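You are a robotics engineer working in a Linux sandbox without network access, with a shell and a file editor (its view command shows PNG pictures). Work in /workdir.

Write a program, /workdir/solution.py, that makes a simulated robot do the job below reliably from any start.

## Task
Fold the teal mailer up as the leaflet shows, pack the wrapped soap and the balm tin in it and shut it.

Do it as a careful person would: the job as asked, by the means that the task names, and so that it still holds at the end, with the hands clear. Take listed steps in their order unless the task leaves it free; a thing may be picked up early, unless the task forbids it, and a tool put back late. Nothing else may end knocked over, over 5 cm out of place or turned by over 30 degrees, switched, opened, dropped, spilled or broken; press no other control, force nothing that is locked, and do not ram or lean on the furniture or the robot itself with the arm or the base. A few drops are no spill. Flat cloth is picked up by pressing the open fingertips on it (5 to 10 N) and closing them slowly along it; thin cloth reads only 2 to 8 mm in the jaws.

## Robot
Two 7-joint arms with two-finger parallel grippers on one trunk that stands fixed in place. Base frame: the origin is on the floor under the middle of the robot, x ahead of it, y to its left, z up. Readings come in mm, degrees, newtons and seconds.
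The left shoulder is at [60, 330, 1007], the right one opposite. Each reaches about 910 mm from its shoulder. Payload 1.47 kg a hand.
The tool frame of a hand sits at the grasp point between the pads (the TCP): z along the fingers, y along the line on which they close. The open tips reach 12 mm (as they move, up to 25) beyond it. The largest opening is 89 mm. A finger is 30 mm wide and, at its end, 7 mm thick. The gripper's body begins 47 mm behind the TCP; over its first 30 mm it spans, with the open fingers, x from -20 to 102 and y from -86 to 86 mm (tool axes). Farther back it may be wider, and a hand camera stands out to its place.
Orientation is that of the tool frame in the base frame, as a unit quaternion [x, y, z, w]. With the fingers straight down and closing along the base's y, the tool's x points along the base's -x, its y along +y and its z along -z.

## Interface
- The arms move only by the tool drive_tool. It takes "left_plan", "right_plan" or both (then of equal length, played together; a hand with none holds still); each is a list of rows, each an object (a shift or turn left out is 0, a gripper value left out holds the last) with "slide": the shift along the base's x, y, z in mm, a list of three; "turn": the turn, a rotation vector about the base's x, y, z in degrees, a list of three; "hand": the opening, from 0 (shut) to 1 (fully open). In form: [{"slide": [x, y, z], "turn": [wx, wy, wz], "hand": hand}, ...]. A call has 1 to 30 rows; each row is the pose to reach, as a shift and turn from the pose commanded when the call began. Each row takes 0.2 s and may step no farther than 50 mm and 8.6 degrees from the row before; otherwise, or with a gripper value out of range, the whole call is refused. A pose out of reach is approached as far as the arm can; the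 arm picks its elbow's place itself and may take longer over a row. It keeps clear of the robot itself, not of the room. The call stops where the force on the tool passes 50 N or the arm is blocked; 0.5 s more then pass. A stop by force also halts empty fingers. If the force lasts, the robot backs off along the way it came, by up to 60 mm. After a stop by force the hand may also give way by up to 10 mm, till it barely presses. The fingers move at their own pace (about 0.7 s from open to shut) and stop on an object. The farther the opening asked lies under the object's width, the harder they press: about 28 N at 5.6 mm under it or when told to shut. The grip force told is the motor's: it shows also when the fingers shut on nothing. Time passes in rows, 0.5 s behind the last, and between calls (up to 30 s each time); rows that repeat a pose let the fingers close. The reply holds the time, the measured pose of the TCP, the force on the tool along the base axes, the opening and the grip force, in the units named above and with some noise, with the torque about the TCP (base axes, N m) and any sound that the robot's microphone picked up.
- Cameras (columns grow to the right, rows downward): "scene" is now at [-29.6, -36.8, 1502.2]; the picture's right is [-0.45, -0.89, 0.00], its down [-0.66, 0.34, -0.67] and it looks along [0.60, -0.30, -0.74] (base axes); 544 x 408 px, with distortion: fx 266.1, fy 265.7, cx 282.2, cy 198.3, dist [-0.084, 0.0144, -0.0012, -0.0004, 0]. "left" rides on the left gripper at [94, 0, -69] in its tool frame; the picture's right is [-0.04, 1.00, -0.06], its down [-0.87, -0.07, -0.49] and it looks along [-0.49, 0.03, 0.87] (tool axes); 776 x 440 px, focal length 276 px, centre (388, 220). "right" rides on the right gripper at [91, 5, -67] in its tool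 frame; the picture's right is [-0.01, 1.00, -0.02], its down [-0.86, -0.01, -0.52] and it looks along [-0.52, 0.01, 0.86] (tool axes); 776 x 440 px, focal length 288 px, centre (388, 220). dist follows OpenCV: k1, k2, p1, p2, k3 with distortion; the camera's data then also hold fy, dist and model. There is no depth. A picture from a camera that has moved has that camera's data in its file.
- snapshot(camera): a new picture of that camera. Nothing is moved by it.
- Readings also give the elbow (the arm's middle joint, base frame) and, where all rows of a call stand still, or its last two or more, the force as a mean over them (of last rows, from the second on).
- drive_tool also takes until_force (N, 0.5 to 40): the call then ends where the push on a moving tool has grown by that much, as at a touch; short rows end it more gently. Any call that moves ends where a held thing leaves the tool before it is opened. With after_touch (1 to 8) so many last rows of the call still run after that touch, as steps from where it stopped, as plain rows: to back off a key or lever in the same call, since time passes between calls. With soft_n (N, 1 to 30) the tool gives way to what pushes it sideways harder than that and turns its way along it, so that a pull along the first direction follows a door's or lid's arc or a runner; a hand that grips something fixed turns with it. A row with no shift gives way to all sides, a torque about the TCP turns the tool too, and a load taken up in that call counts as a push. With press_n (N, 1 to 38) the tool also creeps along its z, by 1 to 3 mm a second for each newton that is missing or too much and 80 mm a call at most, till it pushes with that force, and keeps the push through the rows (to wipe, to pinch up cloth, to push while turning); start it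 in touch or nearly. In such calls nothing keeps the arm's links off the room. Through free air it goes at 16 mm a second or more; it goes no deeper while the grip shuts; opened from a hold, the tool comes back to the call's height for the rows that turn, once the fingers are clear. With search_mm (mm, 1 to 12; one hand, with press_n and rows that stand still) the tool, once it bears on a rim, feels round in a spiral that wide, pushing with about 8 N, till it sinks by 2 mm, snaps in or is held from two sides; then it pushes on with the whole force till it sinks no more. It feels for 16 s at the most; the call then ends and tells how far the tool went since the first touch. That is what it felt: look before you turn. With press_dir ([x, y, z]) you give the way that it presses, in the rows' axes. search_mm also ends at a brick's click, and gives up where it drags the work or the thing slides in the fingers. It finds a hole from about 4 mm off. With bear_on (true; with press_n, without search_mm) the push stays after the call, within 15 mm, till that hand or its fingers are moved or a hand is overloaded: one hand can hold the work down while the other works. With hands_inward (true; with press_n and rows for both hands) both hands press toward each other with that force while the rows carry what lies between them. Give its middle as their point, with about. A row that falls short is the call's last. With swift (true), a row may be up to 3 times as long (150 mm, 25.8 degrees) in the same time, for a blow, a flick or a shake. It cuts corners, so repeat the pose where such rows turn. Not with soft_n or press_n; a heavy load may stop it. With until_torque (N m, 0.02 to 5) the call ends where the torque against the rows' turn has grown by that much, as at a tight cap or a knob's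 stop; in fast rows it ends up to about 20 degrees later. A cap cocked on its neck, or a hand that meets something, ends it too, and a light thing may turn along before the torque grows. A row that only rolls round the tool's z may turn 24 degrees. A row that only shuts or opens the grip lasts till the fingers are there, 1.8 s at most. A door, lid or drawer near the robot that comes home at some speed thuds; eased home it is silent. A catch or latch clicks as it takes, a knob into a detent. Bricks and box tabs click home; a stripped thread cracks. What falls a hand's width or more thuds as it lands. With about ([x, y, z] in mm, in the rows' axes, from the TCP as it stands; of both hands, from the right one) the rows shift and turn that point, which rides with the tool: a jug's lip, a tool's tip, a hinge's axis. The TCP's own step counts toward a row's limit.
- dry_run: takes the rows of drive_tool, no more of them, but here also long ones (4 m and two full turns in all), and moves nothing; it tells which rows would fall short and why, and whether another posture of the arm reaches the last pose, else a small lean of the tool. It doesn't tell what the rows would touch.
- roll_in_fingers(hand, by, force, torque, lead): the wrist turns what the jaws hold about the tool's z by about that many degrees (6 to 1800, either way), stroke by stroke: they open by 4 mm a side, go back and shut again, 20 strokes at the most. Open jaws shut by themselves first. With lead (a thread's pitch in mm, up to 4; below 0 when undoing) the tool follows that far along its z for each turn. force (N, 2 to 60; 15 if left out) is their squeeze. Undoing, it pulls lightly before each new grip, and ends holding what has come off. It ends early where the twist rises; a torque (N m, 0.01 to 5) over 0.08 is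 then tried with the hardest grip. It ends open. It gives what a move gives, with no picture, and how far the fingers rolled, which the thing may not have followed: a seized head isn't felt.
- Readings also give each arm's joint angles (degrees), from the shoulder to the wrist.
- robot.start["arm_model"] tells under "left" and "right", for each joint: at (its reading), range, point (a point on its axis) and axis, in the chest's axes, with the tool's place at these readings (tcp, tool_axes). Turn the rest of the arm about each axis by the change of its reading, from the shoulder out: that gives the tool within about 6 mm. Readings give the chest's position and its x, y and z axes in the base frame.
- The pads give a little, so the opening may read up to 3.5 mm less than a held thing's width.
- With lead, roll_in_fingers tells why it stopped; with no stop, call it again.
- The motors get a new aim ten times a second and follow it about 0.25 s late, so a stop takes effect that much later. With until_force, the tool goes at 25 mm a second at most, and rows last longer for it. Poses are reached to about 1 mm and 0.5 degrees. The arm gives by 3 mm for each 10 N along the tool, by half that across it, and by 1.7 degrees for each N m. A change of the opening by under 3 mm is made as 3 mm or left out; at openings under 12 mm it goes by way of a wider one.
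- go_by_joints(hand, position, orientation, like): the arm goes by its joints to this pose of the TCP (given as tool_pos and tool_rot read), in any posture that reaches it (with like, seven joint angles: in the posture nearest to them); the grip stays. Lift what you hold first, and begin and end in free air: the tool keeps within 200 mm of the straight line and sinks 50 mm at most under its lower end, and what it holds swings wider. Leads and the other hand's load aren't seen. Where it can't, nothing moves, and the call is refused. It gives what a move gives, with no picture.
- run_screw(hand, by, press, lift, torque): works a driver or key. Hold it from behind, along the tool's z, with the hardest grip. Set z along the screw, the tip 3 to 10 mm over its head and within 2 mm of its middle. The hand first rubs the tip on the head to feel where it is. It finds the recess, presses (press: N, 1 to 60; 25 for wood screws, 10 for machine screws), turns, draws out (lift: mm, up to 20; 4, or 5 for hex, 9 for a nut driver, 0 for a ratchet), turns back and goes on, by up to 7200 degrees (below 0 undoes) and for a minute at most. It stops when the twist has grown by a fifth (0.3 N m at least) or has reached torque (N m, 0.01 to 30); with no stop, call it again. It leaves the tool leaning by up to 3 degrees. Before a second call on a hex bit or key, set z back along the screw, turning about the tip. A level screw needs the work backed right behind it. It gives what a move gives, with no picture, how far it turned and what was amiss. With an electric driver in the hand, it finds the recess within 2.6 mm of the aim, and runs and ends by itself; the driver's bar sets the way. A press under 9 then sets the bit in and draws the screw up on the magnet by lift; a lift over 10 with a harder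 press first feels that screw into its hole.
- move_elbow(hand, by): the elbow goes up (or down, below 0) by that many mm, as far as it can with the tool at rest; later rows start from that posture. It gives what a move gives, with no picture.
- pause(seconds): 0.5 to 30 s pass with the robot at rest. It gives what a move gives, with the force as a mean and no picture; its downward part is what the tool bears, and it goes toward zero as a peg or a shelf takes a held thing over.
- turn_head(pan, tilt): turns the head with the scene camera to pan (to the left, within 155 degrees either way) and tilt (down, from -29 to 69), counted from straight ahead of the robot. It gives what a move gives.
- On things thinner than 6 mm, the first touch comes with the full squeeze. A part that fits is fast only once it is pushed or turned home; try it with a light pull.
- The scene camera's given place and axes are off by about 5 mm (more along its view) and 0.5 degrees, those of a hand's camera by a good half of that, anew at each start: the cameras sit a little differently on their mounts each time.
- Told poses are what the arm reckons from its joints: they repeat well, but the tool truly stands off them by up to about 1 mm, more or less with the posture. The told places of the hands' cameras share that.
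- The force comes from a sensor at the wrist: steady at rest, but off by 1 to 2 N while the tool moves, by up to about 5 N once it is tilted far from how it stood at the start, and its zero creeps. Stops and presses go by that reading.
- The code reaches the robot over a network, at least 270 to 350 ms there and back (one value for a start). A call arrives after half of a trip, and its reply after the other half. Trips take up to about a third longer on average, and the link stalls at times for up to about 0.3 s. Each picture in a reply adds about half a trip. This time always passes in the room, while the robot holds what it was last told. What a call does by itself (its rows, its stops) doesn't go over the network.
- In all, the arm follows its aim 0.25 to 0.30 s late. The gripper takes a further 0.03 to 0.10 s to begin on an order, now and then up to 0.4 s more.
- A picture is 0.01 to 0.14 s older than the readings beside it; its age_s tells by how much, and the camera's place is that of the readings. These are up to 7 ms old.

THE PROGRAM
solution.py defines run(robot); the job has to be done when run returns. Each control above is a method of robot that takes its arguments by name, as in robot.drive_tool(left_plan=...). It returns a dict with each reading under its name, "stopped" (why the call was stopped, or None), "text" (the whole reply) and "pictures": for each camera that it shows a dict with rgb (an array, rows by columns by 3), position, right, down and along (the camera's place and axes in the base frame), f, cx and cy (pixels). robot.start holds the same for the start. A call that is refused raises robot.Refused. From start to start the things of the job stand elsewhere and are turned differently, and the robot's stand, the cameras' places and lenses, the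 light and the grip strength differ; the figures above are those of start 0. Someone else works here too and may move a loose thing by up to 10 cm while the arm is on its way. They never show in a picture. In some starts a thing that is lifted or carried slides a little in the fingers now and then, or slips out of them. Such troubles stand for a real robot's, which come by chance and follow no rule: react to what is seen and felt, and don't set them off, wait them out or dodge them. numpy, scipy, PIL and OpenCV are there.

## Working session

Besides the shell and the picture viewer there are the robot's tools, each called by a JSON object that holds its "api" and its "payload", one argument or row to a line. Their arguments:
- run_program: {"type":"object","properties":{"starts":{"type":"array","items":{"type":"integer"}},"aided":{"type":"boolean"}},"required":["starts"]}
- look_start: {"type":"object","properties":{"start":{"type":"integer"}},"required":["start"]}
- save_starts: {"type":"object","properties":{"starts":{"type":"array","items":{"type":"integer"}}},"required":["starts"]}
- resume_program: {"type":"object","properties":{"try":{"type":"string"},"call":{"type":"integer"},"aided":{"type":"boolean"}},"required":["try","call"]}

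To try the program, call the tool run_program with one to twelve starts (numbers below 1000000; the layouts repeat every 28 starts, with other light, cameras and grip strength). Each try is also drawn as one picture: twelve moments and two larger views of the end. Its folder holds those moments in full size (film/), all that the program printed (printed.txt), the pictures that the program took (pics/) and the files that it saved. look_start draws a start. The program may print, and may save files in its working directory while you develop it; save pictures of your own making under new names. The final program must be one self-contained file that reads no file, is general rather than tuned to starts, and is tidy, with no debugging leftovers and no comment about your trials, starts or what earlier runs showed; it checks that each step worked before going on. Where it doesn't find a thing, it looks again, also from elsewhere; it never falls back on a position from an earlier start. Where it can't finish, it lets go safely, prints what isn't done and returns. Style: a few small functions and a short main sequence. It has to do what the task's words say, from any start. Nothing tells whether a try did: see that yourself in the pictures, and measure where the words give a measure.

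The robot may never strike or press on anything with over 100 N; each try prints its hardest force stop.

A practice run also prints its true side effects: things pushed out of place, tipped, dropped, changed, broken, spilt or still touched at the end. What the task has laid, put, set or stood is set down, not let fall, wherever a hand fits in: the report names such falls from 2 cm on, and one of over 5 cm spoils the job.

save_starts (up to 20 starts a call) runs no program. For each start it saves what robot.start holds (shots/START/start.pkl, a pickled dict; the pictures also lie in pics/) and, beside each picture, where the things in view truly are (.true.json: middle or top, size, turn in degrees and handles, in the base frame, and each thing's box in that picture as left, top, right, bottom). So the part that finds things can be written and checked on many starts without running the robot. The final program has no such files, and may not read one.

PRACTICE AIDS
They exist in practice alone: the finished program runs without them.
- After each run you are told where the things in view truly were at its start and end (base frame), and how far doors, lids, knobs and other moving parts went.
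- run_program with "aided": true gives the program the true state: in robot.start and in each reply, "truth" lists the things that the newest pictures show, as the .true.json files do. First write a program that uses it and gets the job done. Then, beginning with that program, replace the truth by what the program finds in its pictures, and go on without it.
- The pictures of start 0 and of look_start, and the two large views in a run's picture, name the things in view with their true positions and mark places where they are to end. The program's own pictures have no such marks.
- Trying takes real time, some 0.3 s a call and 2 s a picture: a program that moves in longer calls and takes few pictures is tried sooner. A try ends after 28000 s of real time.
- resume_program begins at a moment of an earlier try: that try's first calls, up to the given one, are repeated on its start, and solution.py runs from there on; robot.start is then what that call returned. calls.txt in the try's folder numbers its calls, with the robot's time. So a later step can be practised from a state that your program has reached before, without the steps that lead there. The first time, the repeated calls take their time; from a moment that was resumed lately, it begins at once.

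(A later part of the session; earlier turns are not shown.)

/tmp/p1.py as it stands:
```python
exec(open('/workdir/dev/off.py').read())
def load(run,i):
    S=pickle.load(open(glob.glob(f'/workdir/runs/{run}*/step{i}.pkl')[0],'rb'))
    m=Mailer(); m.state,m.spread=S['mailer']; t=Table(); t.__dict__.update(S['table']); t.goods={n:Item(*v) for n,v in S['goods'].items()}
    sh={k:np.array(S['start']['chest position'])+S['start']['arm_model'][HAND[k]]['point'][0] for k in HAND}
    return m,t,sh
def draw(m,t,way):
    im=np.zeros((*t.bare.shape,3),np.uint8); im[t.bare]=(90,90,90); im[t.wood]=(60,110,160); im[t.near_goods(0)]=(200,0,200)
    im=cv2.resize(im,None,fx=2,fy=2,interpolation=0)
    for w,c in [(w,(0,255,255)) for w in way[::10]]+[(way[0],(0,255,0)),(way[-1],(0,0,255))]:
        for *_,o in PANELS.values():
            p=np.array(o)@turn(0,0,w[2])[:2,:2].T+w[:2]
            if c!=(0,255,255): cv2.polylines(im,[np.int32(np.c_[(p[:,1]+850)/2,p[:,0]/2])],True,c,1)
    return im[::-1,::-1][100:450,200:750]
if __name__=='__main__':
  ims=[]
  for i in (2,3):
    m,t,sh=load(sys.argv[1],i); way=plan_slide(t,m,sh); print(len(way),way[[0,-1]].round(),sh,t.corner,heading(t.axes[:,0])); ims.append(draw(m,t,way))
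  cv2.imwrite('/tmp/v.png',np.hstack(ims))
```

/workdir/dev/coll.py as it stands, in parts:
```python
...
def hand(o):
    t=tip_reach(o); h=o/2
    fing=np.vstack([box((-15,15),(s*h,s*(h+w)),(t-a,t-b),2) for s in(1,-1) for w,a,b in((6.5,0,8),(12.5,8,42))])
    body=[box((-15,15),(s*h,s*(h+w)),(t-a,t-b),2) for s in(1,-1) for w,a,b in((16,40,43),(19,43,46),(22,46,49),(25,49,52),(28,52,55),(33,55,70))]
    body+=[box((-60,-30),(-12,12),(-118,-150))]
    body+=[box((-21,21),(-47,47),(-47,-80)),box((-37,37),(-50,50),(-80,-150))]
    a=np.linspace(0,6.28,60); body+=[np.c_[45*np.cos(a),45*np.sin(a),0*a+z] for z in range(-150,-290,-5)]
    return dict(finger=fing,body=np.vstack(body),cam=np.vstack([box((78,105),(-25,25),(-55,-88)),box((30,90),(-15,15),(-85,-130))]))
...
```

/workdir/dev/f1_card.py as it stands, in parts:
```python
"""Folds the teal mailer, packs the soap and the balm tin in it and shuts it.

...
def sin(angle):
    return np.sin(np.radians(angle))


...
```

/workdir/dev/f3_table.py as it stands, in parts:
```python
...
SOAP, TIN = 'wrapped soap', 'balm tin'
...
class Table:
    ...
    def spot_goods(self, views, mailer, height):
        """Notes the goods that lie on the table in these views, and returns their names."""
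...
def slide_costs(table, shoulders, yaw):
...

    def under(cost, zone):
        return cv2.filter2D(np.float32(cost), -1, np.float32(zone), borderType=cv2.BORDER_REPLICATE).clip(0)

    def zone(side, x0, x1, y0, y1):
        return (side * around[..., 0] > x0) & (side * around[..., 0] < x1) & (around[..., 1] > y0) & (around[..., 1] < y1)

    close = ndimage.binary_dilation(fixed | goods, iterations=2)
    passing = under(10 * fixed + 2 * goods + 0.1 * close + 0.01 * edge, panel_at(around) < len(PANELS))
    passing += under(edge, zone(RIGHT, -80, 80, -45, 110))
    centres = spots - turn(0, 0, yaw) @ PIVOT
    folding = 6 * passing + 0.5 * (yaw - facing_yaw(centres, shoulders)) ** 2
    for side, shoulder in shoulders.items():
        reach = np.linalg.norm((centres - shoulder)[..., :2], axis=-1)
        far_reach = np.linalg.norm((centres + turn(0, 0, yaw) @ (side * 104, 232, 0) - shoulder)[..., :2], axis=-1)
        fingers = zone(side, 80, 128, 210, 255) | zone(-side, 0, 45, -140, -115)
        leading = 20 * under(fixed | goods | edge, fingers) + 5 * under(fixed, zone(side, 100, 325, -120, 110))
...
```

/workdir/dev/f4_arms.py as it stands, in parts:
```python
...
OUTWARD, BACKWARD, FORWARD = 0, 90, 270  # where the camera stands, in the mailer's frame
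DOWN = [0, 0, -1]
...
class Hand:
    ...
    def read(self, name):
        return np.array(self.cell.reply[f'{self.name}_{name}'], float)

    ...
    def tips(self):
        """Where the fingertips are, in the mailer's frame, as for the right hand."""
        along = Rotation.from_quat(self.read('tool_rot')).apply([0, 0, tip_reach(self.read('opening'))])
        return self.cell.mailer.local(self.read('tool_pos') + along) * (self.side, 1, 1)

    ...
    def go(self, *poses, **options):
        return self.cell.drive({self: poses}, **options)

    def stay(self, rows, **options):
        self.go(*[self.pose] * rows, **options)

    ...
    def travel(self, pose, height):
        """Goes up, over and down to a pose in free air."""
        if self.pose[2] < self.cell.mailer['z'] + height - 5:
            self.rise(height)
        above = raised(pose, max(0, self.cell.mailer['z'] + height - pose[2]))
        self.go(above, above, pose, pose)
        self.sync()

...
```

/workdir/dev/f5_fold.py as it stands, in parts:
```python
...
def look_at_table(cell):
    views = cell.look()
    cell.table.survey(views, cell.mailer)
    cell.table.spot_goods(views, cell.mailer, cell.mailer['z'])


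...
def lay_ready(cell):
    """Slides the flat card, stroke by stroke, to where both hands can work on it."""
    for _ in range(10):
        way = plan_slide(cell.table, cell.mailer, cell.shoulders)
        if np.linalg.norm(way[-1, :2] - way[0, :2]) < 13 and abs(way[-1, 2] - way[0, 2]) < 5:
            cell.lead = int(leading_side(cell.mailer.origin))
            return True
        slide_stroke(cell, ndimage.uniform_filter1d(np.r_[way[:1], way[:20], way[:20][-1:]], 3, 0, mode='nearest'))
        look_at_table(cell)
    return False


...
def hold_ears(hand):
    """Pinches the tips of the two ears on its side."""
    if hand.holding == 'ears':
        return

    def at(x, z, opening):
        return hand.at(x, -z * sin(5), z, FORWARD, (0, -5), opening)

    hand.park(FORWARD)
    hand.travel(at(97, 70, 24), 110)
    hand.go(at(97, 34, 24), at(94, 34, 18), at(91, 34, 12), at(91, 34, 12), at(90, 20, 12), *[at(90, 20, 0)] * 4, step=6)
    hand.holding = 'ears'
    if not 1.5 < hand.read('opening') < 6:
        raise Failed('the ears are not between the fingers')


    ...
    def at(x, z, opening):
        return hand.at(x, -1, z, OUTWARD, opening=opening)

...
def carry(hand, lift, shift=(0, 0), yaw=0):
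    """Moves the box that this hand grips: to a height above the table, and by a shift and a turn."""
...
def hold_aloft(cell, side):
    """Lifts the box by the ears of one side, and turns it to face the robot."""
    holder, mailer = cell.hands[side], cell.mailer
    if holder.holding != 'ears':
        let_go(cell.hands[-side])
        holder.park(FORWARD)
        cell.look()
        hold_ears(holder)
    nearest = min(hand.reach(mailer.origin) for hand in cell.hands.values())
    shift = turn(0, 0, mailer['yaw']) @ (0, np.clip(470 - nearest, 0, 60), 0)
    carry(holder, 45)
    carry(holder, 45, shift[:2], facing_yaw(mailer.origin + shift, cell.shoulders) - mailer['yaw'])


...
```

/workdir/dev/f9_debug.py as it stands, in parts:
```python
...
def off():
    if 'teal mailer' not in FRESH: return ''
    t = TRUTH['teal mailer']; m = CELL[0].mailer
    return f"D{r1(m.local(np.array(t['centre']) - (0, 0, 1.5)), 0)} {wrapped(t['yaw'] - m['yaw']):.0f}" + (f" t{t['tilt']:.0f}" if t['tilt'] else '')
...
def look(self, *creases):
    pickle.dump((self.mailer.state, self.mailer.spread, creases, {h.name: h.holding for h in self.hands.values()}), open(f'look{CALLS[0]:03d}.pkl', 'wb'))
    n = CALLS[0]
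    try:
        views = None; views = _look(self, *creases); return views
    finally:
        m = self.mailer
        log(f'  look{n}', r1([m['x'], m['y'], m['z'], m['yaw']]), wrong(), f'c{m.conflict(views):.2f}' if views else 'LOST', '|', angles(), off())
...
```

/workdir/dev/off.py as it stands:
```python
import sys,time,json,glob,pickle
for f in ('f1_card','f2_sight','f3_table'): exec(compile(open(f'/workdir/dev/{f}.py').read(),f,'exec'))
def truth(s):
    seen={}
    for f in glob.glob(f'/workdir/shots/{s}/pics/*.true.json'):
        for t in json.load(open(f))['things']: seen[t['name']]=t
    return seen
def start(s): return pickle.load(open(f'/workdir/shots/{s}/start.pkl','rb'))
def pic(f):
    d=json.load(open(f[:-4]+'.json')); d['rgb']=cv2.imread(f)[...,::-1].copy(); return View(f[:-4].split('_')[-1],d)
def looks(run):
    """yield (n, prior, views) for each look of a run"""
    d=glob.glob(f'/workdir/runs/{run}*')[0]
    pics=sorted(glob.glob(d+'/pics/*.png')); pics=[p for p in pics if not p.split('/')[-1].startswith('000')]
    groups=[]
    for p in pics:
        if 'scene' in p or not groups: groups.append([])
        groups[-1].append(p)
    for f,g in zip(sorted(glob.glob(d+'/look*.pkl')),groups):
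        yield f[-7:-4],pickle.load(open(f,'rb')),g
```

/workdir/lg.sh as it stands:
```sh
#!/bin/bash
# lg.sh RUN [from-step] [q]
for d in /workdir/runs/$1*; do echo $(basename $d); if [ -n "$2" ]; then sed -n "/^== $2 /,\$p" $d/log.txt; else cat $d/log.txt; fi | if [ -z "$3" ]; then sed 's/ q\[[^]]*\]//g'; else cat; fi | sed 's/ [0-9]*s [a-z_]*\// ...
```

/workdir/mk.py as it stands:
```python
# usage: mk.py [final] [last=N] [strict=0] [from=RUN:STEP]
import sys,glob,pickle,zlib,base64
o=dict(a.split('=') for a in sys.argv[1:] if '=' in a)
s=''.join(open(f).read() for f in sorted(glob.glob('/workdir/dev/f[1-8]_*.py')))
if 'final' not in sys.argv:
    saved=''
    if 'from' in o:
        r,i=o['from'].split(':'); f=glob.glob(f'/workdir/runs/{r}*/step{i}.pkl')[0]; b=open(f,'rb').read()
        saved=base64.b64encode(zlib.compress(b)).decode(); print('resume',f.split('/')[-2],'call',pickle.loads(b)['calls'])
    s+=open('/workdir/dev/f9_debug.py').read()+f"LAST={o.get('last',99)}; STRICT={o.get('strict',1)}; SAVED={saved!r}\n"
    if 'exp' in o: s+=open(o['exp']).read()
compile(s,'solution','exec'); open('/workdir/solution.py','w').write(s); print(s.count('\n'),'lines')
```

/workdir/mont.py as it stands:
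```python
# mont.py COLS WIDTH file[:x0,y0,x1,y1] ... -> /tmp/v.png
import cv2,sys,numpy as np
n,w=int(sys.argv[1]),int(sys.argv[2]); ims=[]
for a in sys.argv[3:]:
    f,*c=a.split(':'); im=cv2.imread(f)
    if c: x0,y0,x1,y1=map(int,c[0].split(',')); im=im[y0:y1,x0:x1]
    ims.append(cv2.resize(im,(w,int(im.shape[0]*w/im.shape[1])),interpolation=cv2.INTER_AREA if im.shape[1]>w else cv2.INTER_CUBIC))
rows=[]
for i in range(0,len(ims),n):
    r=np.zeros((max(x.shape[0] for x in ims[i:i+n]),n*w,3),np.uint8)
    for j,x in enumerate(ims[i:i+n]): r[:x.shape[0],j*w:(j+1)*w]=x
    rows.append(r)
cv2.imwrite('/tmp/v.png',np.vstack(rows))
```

```bash
cd /workdir; ls; ls shots | tr '\n' ' '; ls runs | tail -20
```

```text
dev
lg.sh
mk.py
mk.sh
mont.py
pics
pp.sh
runs
shots
solution.py
start0
0 1 10 11 12 13 14 15 16 17 18 19 2 20 21 22 23 24 25 26 27 3 4 5 6 7 8 9 058_start16
059_start16
060_start16
061_start16
062_start16
063_start16
064_start16
065_start13
065_start19
065_start21
066_start16
066_start21
067_start21
068_start21
069_start21
070_start21
071_start21
072_start21
073_start13
073_start19
```

```bash
cd /workdir && python3 - <<'E'
exec(open('dev/off.py').read())
for s in range(28):
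    T=truth(s); m=T['teal mailer']
    out=[]
    for n,t in T.items():
        if n.startswith('teal') or n in(SOAP,TIN) or 'centre' not in t: continue
        d=np.linalg.norm(np.array(t['centre'][:2])-m['centre'][:2])
        if d<520 and 'size' in t and t['size'][0]<400: out.append(f"{n}{np.round(t['centre'][:2]).astype(int).tolist()}")
    print(s,np.round(m['centre'][:2]).astype(int).tolist(),round(m['yaw']),' '.join(out).replace(', ',','))
E
python3 mont.py 2 700 runs/073_start13/pics/000_scene.png $(ls runs/073_start13/pics/*.png | sed -n '4,6p')
```

```text
0 [549, -199] -97 scrap tin[573,130] knurled top nut[622,296]
1 [590, -203] -38 scrap tin[408,132]
2 [552, -203] -92 scrap tin[441,123]
3 [540, 92] -59 scrap tin[422,423]
4 [526, -72] 9 
5 [528, -193] -53 scrap tin[436,167]
6 [417, -156] -122 scrap tin[362,104]
7 [400, -107] -91 
8 [453, -254] -112 scrap tin[391,16]
9 [440, -144] -23 scrap tin[381,176]
10 [578, -21] -121 scrap tin[451,221] knurled top nut[425,413] chrome handle[393,406]
11 [416, -54] -61 
12 [540, -237] -33 scrap tin[403,78]
13 [489, -284] 19 scrap tin[381,55]
14 [455, -230] -91 
15 [439, -208] -157 scrap tin[449,83] knurled top nut[490,230] chrome handle[458,234] chrome dome[490,230]
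16 [493, -183] -96 scrap tin[518,116]
17 [422, -265] -107 knurled top nut[518,195] chrome handle[486,200] scrap tin[416,69]
18 [542, -187] -115 scrap tin[421,49] knurled top nut[506,271] chrome handle[473,271]
19 [498, -192] 165 scrap tin[454,66] knurled top nut[454,257] chrome handle[422,253]
20 [468, -221] 14 scrap tin[405,129]
21 [562, 138] -34 scrap tin[407,440]
22 [427, -111] -50 
23 [533, -110] -33 scrap tin[457,189]
24 [581, -227] -16 scrap tin[460,144]
25 [426, -178] -9 
26 [423, -229] -1 scrap tin[410,184]
27 [533, 164] -53 scrap tin[390,464] chrome dome[344,597]
```

View /tmp/v.png

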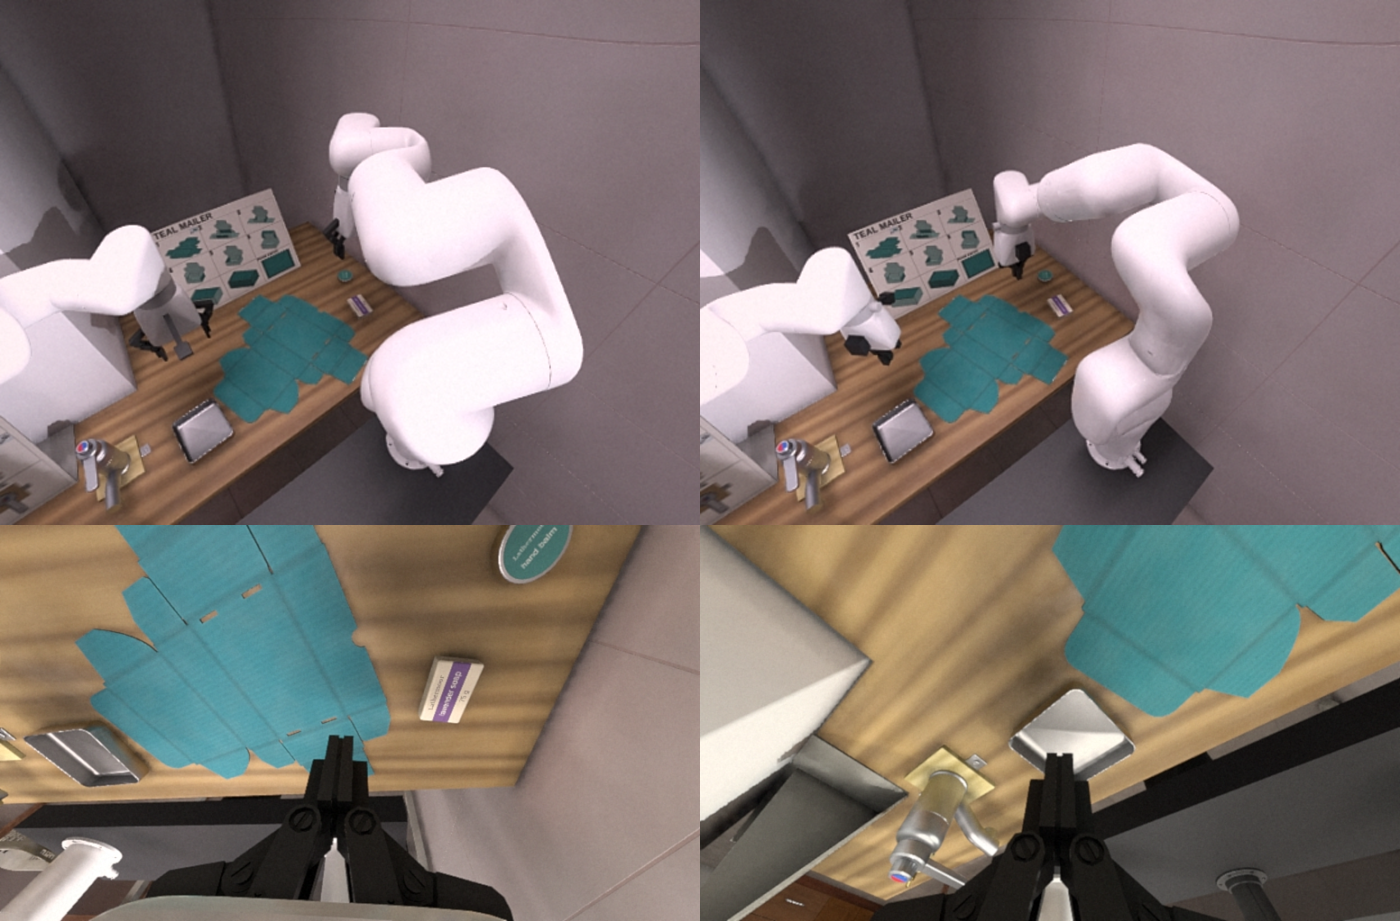

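```bash
cd /workdir && python3 - <<'E'
exec(open('dev/off.py').read())
print(truth(13)['scrap tin'],truth(19)['scrap tin'],truth(6)['scrap tin'])
E
python3 /tmp/p1.py 073_start13; ./lg.sh 073_start13 2 | head -40; grep -i -n "scrap" runs/073_start13/*.txt | head -5 | cut -c1-300
```

```text
{'name': 'scrap tin', 'centre': [381.0, 55.0, 747.0], 'size': [117.0, 117.0, 27.0], 'yaw': -86.0, 'tilt': 0, 'foot_top_z': [733.0, 760.0], 'box': [412, 0, 563, 125]} {'name': 'scrap tin', 'centre': [454.0, 66.0, 750.0], 'size': [124.0, 124.0, 28.0], 'yaw': -45.0, 'tilt': 0, 'foot_top_z': [736.0, 763.0], 'box': [395, 60, 523, 192]} {'name': 'scrap tin', 'centre': [362.0, 104.0, 749.0], 'size': [108.0, 108.0, 29.0], 'yaw': -105.0, 'tilt': 0, 'foot_top_z': [735.0, 764.0], 'box': [444, 22, 557, 131]}
49 [[ 489. -285.   18.]
 [ 463. -169. -118.]] {1: array([  60. , -330. , 1007.1]), -1: array([  60. ,  330. , 1007.1])} [ 232.35768064 -647.38600662    0.        ] 0.5
1 [[ 455. -109. -102.]
 [ 455. -109. -102.]] {1: array([  60. , -330. , 1007.1]), -1: array([  60. ,  330. , 1007.1])} [ 232.8372856  -654.02885306    0.        ] 1.0
073_start13
== 2 lay the card ready call 15
#20 touch:636 r[122.0,-0.5,3.2] F[-0.2,0.1,0.6] o89  D[0,1,1] 1
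#21 slide_stroke:831 r[123.1,-0.9,2.9] F[-5.3,0.6,14.3] o89  D[1,0,1] 1
#22 slide_stroke:832 r[49.7,-66.6,2.2] F[4.8,2.1,14.2] o90  D[-22,8,1] -33
  !#23 slide_stroke/rise:639 stopped in row 3 (right hand): the held thing left the tool; the commanded pose is now the measured one
  look26 [461.8,-285.1,732.6,-15.8]  c0.02 |  D[0,0,1] -0
#34 touch:636 r[121.9,0.4,3.6] F[-0.4,-0.5,0.7] o89  D[0,0,1] -0
#35 slide_stroke:831 r[122.8,1.1,2.9] F[-4.8,-1.8,14.0] o89  D[0,1,1] -0
#36 slide_stroke:832 r[21.1,-62.1,2.2] F[5.6,1.9,14.3] o90  D[-35,32,1] -43
  look40 [435.0,-245.9,732.6,-59.8]  c0.02 |  D[-1,0,1] -0
#48 touch:636 l[121.6,-0.1,3.9] F[0.4,0.0,0.7] o89  D[-1,0,1] -0
#49 slide_stroke:831 l[120.6,-0.4,3.4] F[7.3,-0.4,15.7] o89  D[0,0,1] -0
#50 slide_stroke:832 l[147.2,134.2,2.2] F[-4.5,-3.6,12.2] o91  D[-48,54,1] -30
  !#51 slide_stroke/rise:639 stopped in row 3 (left hand): the held thing left the tool; the commanded pose is now the measured one
  look54 [457.5,-175.6,732.6,-89.8]  c0.02 |  D[-1,-1,1] -0
#62 touch:636 l[121.9,-0.2,3.9] F[-0.1,-0.1,0.3] o89  D[-1,-1,1] -0
#63 slide_stroke:831 l[120.8,1.1,3.5] F[4.7,-4.4,14.8] o89  D[-1,0,1] -0
#64 slide_stroke:832 l[162.8,28.6,2.4] F[-5.5,-1.8,12.1] o91  D[-41,2,1] -11
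  !#65 slide_stroke/rise:639 stopped in row 3 (left hand): the held thing left the tool; the commanded pose is now the measured one
  look68 [459.9,-134.0,732.6,-101.5]  c0.03 |  D[-1,-1,1] 0
#76 touch:636 l[122.3,0.0,3.7] F[0.2,0.1,0.4] o89  D[-1,-1,1] 0
#77 slide_stroke:831 l[122.1,1.0,3.3] F[2.7,-4.5,14.2] o89  D[-1,-1,1] 0
#78 slide_stroke:832 l[145.2,-10.3,2.7] F[-5.4,0.8,12.4] o90  D[-22,-9,1] -1
  !#79 slide_stroke/rise:639 stopped in row 3 (left hand): the held thing left the tool; the commanded pose is now the measured one
  look82 [455.4,-109.1,732.6,-102.5]  c0.02 |  D[-1,-1,1] 0
== 3 fold the front wall call 85
#91 touch:636 r[34.7,0.0,7.8] F[-0.4,-0.3,1.3] o0  D[-1,-1,1] 0
#92 hold_down:860 r[34.9,0.4,5.5] F[0.1,-2.9,31.5] o0  D[-1,0,1] 0
#93 hold_down:861 r[34.9,0.4,5.5] F[0.1,-3.1,31.4] o0  D[-1,0,1] 0
  look93 [455.0,-108.3,732.6,-102.3]  c0.02 |  D[-1,1,1] 0
#98 touch:636 l[-33.1,-138.9,0.8] F[0.1,-0.1,-0.1] o22 H[0,-3,32]  D[-1,1,1] 0
#99 pry:963 l[-33.4,-130.2,0.9] F[1.8,-6.9,3.6] o22 H[0,-2,31]  D[-1,1,1] 0
#100 pry:970 l[-33.6,-129.5,5.4] F[-1.2,-6.4,-0.4] o22 H[0,-3,32] fw=7 D[-1,1,1] 0
#101 pry:970 l[-32.5,-129.5,4.8] F[2.2,-9.9,2.3] o22 H[0,-2,31]  D[-1,1,1] 0
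#102 pry:970 l[-33.6,-104.0,45.4] F[1.8,-7.1,3.8] o22 H[0,-2,31] fw=57 D[-1,1,1] 0
#103 pry:971 H[0,-2,31] H[2,-6,3]  D[-1,1,1] 0
#104 pry:972 l[-32.3,-138.1,10.1] F[0.3,0.1,-0.2] o22 H[0,-2,31] fw=30 D[-1,1,1] 0
#105 fold_front:985 l[21.4,-140.7,7.1] F[-0.1,0.1,-0.5] o0 H[0,-2,32]  D[-1,1,1] 0
#106 swing:955 l[21.6,-71.4,52.1] F[0.9,-3.5,0.0] o0 H[0,-2,31] fw=90 D[-1,1,1] 0
```

View /tmp/v.png

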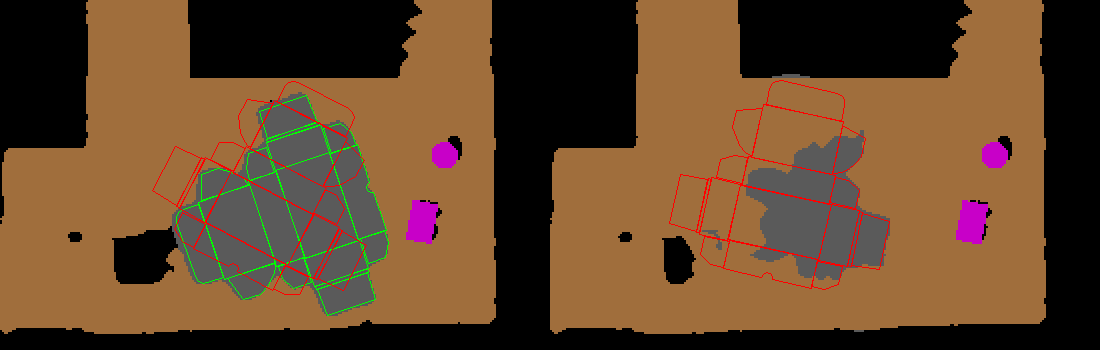

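```bash
cd /workdir && python3 - <<'E'
import re
def sub(f,a,b):
    s=open(f).read(); assert s.count(a)==1,(f,a,s.count(a)); open(f,'w').write(s.replace(a,b))
f='dev/f5_fold.py'
sub(f,"""mode='nearest'))
        look_at_table(cell)""","""mode='nearest'))
        cell.table.spot_goods(cell.look(), cell.mailer, cell.mailer['z'])""")
sub(f,"""        return hand.at(x, -z * sin(5), z, FORWARD, (0, -5), opening)""","""        return hand.at(x, 1 - (z - 20) * sin(5), z, FORWARD, (0, -5), opening)""")
sub(f,"""    hand.travel(at(97, 70, 24), 110)
    hand.go(at(97, 34, 24), at(94, 34, 18), at(91, 34, 12), at(91, 34, 12), at(90, 20, 12), *[at(90, 20, 0)] * 4, step=6)""",
"""    hand.travel(at(97, 70, 21), 110)
    hand.go(at(97, 26, 21), at(94, 26, 17), *[at(91, 26, 12)] * 2, at(90, 20, 12), *[at(90, 20, 0)] * 4, step=6)""")
s=open(f).read().replace('carry(holder, 45','carry(holder, 42'); open(f,'w').write(s)
sub('dev/f3_table.py',"0.1 * close","0.5 * close")
E
cat > sub.py <<'E'
def sub(f,a,b):
    f='/workdir/dev/'+f; import glob; f=glob.glob(f+'*')[0]
    s=open(f).read(); assert s.count(a)==1,(f,a,s.count(a)); open(f,'w').write(s.replace(a,b))
E
python3 /tmp/p1.py 073_start13 | head -3; python3 mk.py from=073_start19:7
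```

```text
75 [[ 489. -285.   18.]
 [ 463. -185. -118.]] {1: array([  60. , -330. , 1007.1]), -1: array([  60. ,  330. , 1007.1])} [ 232.35768064 -647.38600662    0.        ] 0.5
2 [[ 455. -109. -102.]
resume 073_start19 call 152
1288 lines
```

{"api": "resume_program", "payload": {
  "try": "073_start19",
  "call": 152,
  "aided": true
}}

```text
start 19: the program ran to its end; ended at 676 s after 111 calls; force stops 0; side effects: gift box left front ear is still touched; gift box left back ear is still touched; gift box left dust is still touched; picture: runs/074_start19/film.png
truly, at the start (base frame, mm): teal mailer middle [498.0, -192.0, 737.0], turned 165.0 degrees; wrapped soap middle [504.0, -565.0, 745.0], turned 164.0 degrees; teal mailer inside top [497.0, -196.0, 739.0], turned 165.0 degrees; balm tin middle [644.0, -545.0, 744.0], turned 26.0 degrees; teal mailer right lid wing middle [353.0, -330.0, 737.0], turned to 0.0 degrees (shut 90.0, open 0.0); teal mailer tuck flap middle [432.0, -434.0, 737.0], turned to -0.0 degrees (shut 90.0, open 0.0); teal mailer lid middle [454.0, -356.0, 737.0], turned to -0.0 degrees (shut 90.0, open 0.0); teal mailer right back ear middle [365.0, -243.0, 737.0], turned to 0.0 degrees (shut 90.0, open 0.0); teal mailer back wall middle [476.0, -275.0, 737.0], turned to -0.0 degrees (shut 90.0, open 0.0); scrap tin middle [454.0, 66.0, 750.0], turned -45.0 degrees; knurled top nut middle [454.0, 257.0, 872.0], turned -82.0 degrees; teal mailer right front ear middle [410.0, -80.0, 737.0], turned to -0.0 degrees (shut 90.0, open 0.0); chrome handle middle [422.0, 253.0, 856.0], turned -82.0 degrees; teal mailer front wall middle [521.0, -109.0, 737.0], turned to 0.0 degrees (shut 90.0, open 0.0);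 teal mailer left lid wing middle [553.0, -384.0, 737.0], turned to 0.0 degrees (shut 90.0, open 0.0); teal mailer right outer wall middle [380.0, -159.0, 737.0], turned to -0.0 degrees (shut 90.0, open 0.0)
truly, at the end (base frame, mm): teal mailer middle [513.0, -210.0, 737.0], turned -108.0 degrees; wrapped soap middle [504.0, -565.0, 745.0], turned 164.0 degrees; teal mailer inside top [517.0, -211.0, 739.0], turned -108.0 degrees; balm tin middle [644.0, -545.0, 744.0], turned 26.0 degrees; teal mailer left front ear middle [512.0, -114.0, 764.0], turned to 87.9 degrees (shut 90.0, open 0.0); teal mailer left back ear middle [571.0, -132.0, 765.0], turned to 85.2 degrees (shut 90.0, open 0.0); teal mailer left outer wall middle [549.0, -98.0, 755.0], turned to 37.6 degrees (shut 90.0, open 0.0); teal mailer left wall top middle [557.0, -74.0, 776.0], turned to 9.3 degrees (shut 90.0, open 0.0); teal mailer left inner wall middle [563.0, -54.0, 800.0], turned to 1.3 degrees (shut 90.0, open 0.0); teal mailer left lid wing middle [600.0, -129.0, 852.0], turned to 0.0 degrees (shut 90.0, open 0.0); teal mailer front wall middle [460.0, -193.0, 766.0], turned to 92.4 degrees (shut 90.0, open 0.0); teal mailer back wall middle [567.0, -227.0, 767.0], turned to 90.0 degrees (shut 90.0, open 0.0); teal mailer lid middle [568.0, -227.0, 851.0], turned to -1.5 degrees (shut 90.0, open 0.0); teal mailer right lid wing middle [536.0, -326.0, 852.0], turned to 1.4 degrees (shut 90.0, open 0.0); teal mailer right inner wall middle [481.0, -310.0, 803.0], turned to 61.5 degrees (shut 90.0, open 0.0); teal mailer right wall top middle [473.0, -334.0, 786.0], turned to 39.7 degrees (shut 90.0, open 0.0)
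truly, parts that move: teal mailer right lid wing turns from 90 (shut) to 0 (open) degrees: 0 at the start, -2.7 to 14.1 on the way, 1.4 at the end; teal mailer tuck flap turns from 90 (shut) to 0 (open) degrees: -0 at the start, -0 to -0 on the way, 0 at the end; teal mailer lid turns from 90 (shut) to 0 (open) degrees: -0 at the start, -1.5 to 15.9 on the way, -1.5 at the end; teal mailer right back ear turns from 90 (shut) to 0 (open) degrees: 0 at the start, -4 to 134.8 on the way, 86.5 at the end; teal mailer back wall turns from 90 (shut) to 0 (open) degrees: -0 at the start, -0 to 92.2 on the way, 90 at the end; teal mailer right front ear turns from 90 (shut) to 0 (open) degrees: -0 at the start, -6.2 to 137 on the way, 88.2 at the end; teal mailer front wall turns from 90 (shut) to 0 (open) degrees: 0 at the start, 0 to 137.8 on the way, 92.4 at the end; teal mailer left lid wing turns from 90 (shut) to 0 (open) degrees: 0 at the start, 0 to 0 on the way, 0 at the end
CHECK FAILED 10 lock the right inner wall #263 bw=90 fw=92 lbe=85 lfe=88 low=38 lwt=9 rbe=86 rfe=88 riw=62 row=51 rwt=40 D[0,-1,0] -0
END 10 #263 bw=90 fw=92 lbe=85 lfe=88 low=38 lwt=9 rbe=86 rfe=88 riw=62 row=51 rwt=40 D[0,-1,0] -0
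```

```bash
cd /workdir && ./lg.sh 074 10; ls runs/074_start19/film; python3 mont.py 2 700 $(ls runs/074_start19/film/* | tail -2)
```

```text
074_start19
== 10 lock the right inner wall call 232
#234 carry:916 l[91.3,2.4,-20.8] F[0.7,-0.7,1.1] o3  D[-2,1,-42] -0
#235 grip:631 l[91.5,2.4,20.3] F[0.5,-0.3,-0.5] o22 lbe=79 lfe=79 low=47 D[-2,1,0] -0
  look241 [512.6,-210.1,736.0,-107.5] lbe:83/74 c0.14 |  D[-1,0,0] -1
#246 touch:636 l[99.0,-0.6,57.7] F[0.5,-0.6,1.1] o50  D[-1,0,0] -1
#247 hold_upright:888 l[89.8,-0.6,47.0] F[0.7,-0.3,6.0] o12 bw=86 fw=89 lbe=82 lfe=84 low=41 D[-1,0,0] -1
#248 hold_upright:890 l[88.6,0.4,45.2] F[0.8,-1.8,11.1] o12 l=2 D[-1,0,0] -1
  look248 [513.7,-210.4,736.0,-107.5] fw:81/90 c0.05 |  D[-1,-1,0] -0
#251 stand_outer_wall:1104 r[207.4,-12.2,55.1] F[-0.6,-0.6,-0.2] o0 H[0,-2,12] fw=91 lfe=86 low=39 row=46 D[-1,-1,0] -0
#252 stand_outer_wall:1106 r[125.0,-15.8,105.7] F[0.0,-0.4,-0.6] o45 H[0,-1,12] bw=89 lbe=84 rfe=89 row=87 rwt=10 D[-1,-1,1] -0
#253 roll_inner_wall:1118 r[77.7,-13.3,67.0] F[0.2,-2.2,2.3] o45 H[-1,-1,12] rbe=90 riw=19 row=90 rwt=68 D[-1,-1,0] -0
#254 roll_inner_wall:1119 r[80.0,-9.2,29.8] F[-1.9,0.6,1.4] o32 H[0,-1,12] riw=76 rwt=71 D[-1,-1,0] -0
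#255 roll_inner_wall:1121 r[89.0,-8.8,9.8] F[-0.1,0.9,0.0] o9 H[0,-1,12] riw=111 D[-2,-1,0] -0
#256 roll_inner_wall:1125 r[89.0,-9.0,9.8] F[-1.8,-1.2,-1.1] o12 H[0,-1,12] rwt=68 D[-1,-1,0] -0
#257 roll_inner_wall:1126 r[89.5,-13.7,75.0] F[-0.2,-0.5,-0.2] o26 H[-1,-1,11] rbe=87 riw=65 row=61 rwt=41 D[0,-1,1] -0
#258 roll_inner_wall:1127 r[86.8,-13.2,70.4] F[-0.5,-0.5,0.2] o0 H[-1,-1,12] riw=70 row=52 rwt=43 D[0,-1,0] -0
#259 touch:636 r[87.2,-13.0,63.5] F[-0.4,-0.2,0.5] o0 H[-1,-1,11] riw=75 rwt=46 D[0,-1,0] -0
#260 lock_side:1146 r[86.7,-12.9,62.7] F[1.4,-3.2,8.2] o0 H[-1,-1,11]  D[0,-1,0] -0
#261 lock_side:1147 r[86.5,-13.0,62.4] F[3.0,-6.5,16.4] o0 H[-1,-1,12]  D[0,-1,0] -0
CHECK FAILED 10 lock the right inner wall #263 bw=90 fw=92 lbe=85 lfe=88 low=38 lwt=9 rbe=86 rfe=88 riw=62 row=51 rwt=40 D[0,-1,0] -0
END 10 #263 bw=90 fw=92 lbe=85 lfe=88 low=38 lwt=9 rbe=86 rfe=88 riw=62 row=51 rwt=40 D[0,-1,0] -0
00_0s.png
01_36s.png
02_77s.png
03_116s.png
04_163s.png
05_228s.png
06_285s.png
07_394s.png
08_495s.png
09_561s.png
10_638s.png
11_676s.png
```

View /tmp/v.png

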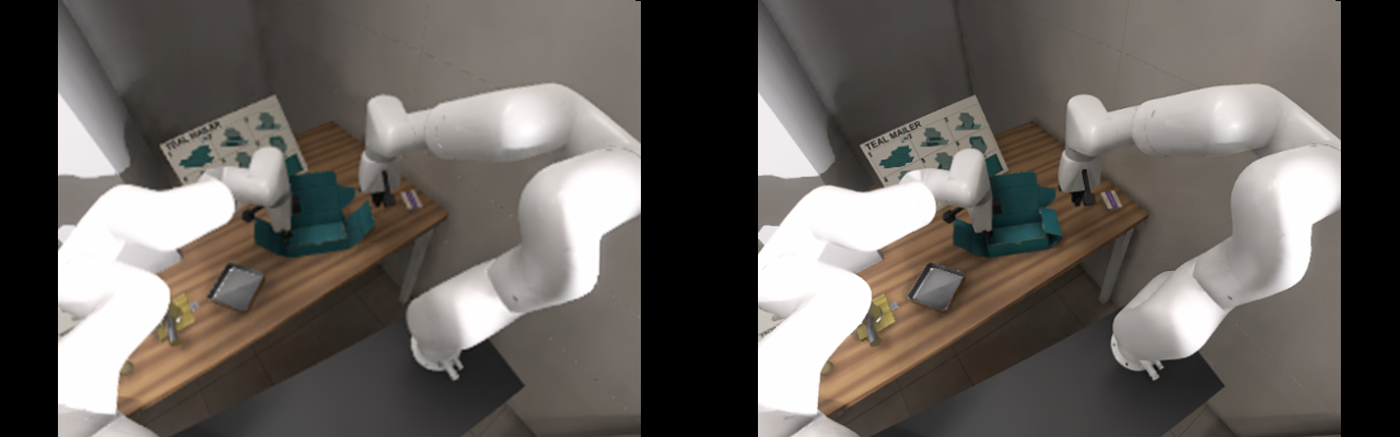

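```bash
cd /workdir && python3 - <<'E'
from sub import sub
sub('f5',"""at(90, 51, 37), at(90, 47, 24), at(90, 43, 13), step=1.2)
    hand.holding = 'down'
    hand.stay(6, press_n=12, press_dir=DOWN, bear_on=True)
    if not 38 < hand.tips()[2] < 49:""","""at(90, 50, 37), at(90, 44, 24), *[at(90, 39, 13)] * 2, step=1.2)
    hand.holding = 'down'
    hand.go(at(90, 45, 20), step=1.2)
    hand.stay(6, press_n=9, press_dir=DOWN, bear_on=True)
    if not 42 < hand.tips()[2] < 53:""")
E
python3 mk.py from=074_start19:10
```

```text
resume 074_start19 call 232
1289 lines
```

{"api": "resume_program", "payload": {
  "try": "074_start19",
  "call": 232,
  "aided": true
}}

```text
start 19: the program ran to its end; ended at 739 s after 64 calls; force stops 0; side effects: gift box right side is still touched; gift box right inner is still touched; picture: runs/075_start19/film.png
truly, at the start (base frame, mm): teal mailer middle [498.0, -192.0, 737.0], turned 165.0 degrees; wrapped soap middle [504.0, -565.0, 745.0], turned 164.0 degrees; teal mailer inside top [497.0, -196.0, 739.0], turned 165.0 degrees; balm tin middle [644.0, -545.0, 744.0], turned 26.0 degrees; teal mailer right lid wing middle [353.0, -330.0, 737.0], turned to 0.0 degrees (shut 90.0, open 0.0); teal mailer tuck flap middle [432.0, -434.0, 737.0], turned to -0.0 degrees (shut 90.0, open 0.0); teal mailer lid middle [454.0, -356.0, 737.0], turned to -0.0 degrees (shut 90.0, open 0.0); teal mailer right back ear middle [365.0, -243.0, 737.0], turned to 0.0 degrees (shut 90.0, open 0.0); teal mailer back wall middle [476.0, -275.0, 737.0], turned to -0.0 degrees (shut 90.0, open 0.0); scrap tin middle [454.0, 66.0, 750.0], turned -45.0 degrees; knurled top nut middle [454.0, 257.0, 872.0], turned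 -82.0 degrees; teal mailer right front ear middle [410.0, -80.0, 737.0], turned to -0.0 degrees (shut 90.0, open 0.0); chrome handle middle [422.0, 253.0, 856.0], turned -82.0 degrees; teal mailer front wall middle [521.0, -109.0, 737.0], turned to 0.0 degrees (shut 90.0, open 0.0); teal mailer left lid wing middle [553.0, -384.0, 737.0], turned to 0.0 degrees (shut 90.0, open 0.0); teal mailer right outer wall middle [380.0, -159.0, 737.0], turned to -0.0 degrees (shut 90.0, open 0.0)
truly, at the end (base frame, mm): teal mailer middle [517.0, -206.0, 737.0], turned -109.0 degrees; wrapped soap middle [504.0, -565.0, 745.0], turned 164.0 degrees; teal mailer inside top [521.0, -208.0, 739.0], turned -109.0 degrees; balm tin middle [644.0, -545.0, 744.0], turned 26.0 degrees; teal mailer right wall top middle [488.0, -291.0, 797.0], turned to 88.2 degrees (shut 90.0, open 0.0); teal mailer right inner wall middle [489.0, -288.0, 768.0], turned to 92.3 degrees (shut 90.0, open 0.0); teal mailer right outer wall middle [487.0, -295.0, 767.0], turned to 89.9 degrees (shut 90.0, open 0.0); teal mailer right front ear middle [457.0, -281.0, 766.0], turned to 89.5 degrees (shut 90.0, open 0.0); teal mailer right lid wing middle [536.0, -323.0, 852.0], turned to 1.3 degrees (shut 90.0, open 0.0); teal mailer front wall middle [463.0, -188.0, 766.0], turned to 89.2 degrees (shut 90.0, open 0.0); teal mailer back wall middle [571.0, -225.0, 767.0], turned to 89.7 degrees (shut 90.0, open 0.0); teal mailer lid middle [571.0, -225.0, 852.0], turned to -0.0 degrees (shut 90.0, open 0.0); teal mailer left lid wing middle [604.0, -127.0, 852.0], turned to 0.0 degrees (shut 90.0, open 0.0); teal mailer left wall top middle [546.0, -121.0, 796.0], turned to 91.6 degrees (shut 90.0,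 open 0.0); teal mailer left inner wall middle [545.0, -125.0, 767.0], turned to 87.7 degrees (shut 90.0, open 0.0); teal mailer left outer wall middle [547.0, -118.0, 767.0], turned to 89.5 degrees (shut 90.0, open 0.0)
truly, parts that move: teal mailer right lid wing turns from 90 (shut) to 0 (open) degrees: 0 at the start, 0 to 1.5 on the way, 1.3 at the end; teal mailer tuck flap turns from 90 (shut) to 0 (open) degrees: -0 at the start, -0 to -0 on the way, 0 at the end; teal mailer lid turns from 90 (shut) to 0 (open) degrees: -0 at the start, -4.3 to 4.2 on the way, -0 at the end; teal mailer right back ear turns from 90 (shut) to 0 (open) degrees: 0 at the start, 0 to 93.3 on the way, 89.5 at the end; teal mailer back wall turns from 90 (shut) to 0 (open) degrees: -0 at the start, -0 to 89.9 on the way, 89.7 at the end; teal mailer right front ear turns from 90 (shut) to 0 (open) degrees: -0 at the start, -0 to 94 on the way, 89.5 at the end; teal mailer front wall turns from 90 (shut) to 0 (open) degrees: 0 at the start, 0 to 89.2 on the way, 89.2 at the end; teal mailer left lid wing turns from 90 (shut) to 0 (open) degrees: 0 at the start, 0 to 0 on the way, 0 at the end
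END ALL #296 bw=90 fw=89 lbe=90 lfe=90 liw=88 low=90 lwt=92 rbe=90 rfe=90 riw=92 row=90 rwt=88 D[-1,-1,-1] -0
```

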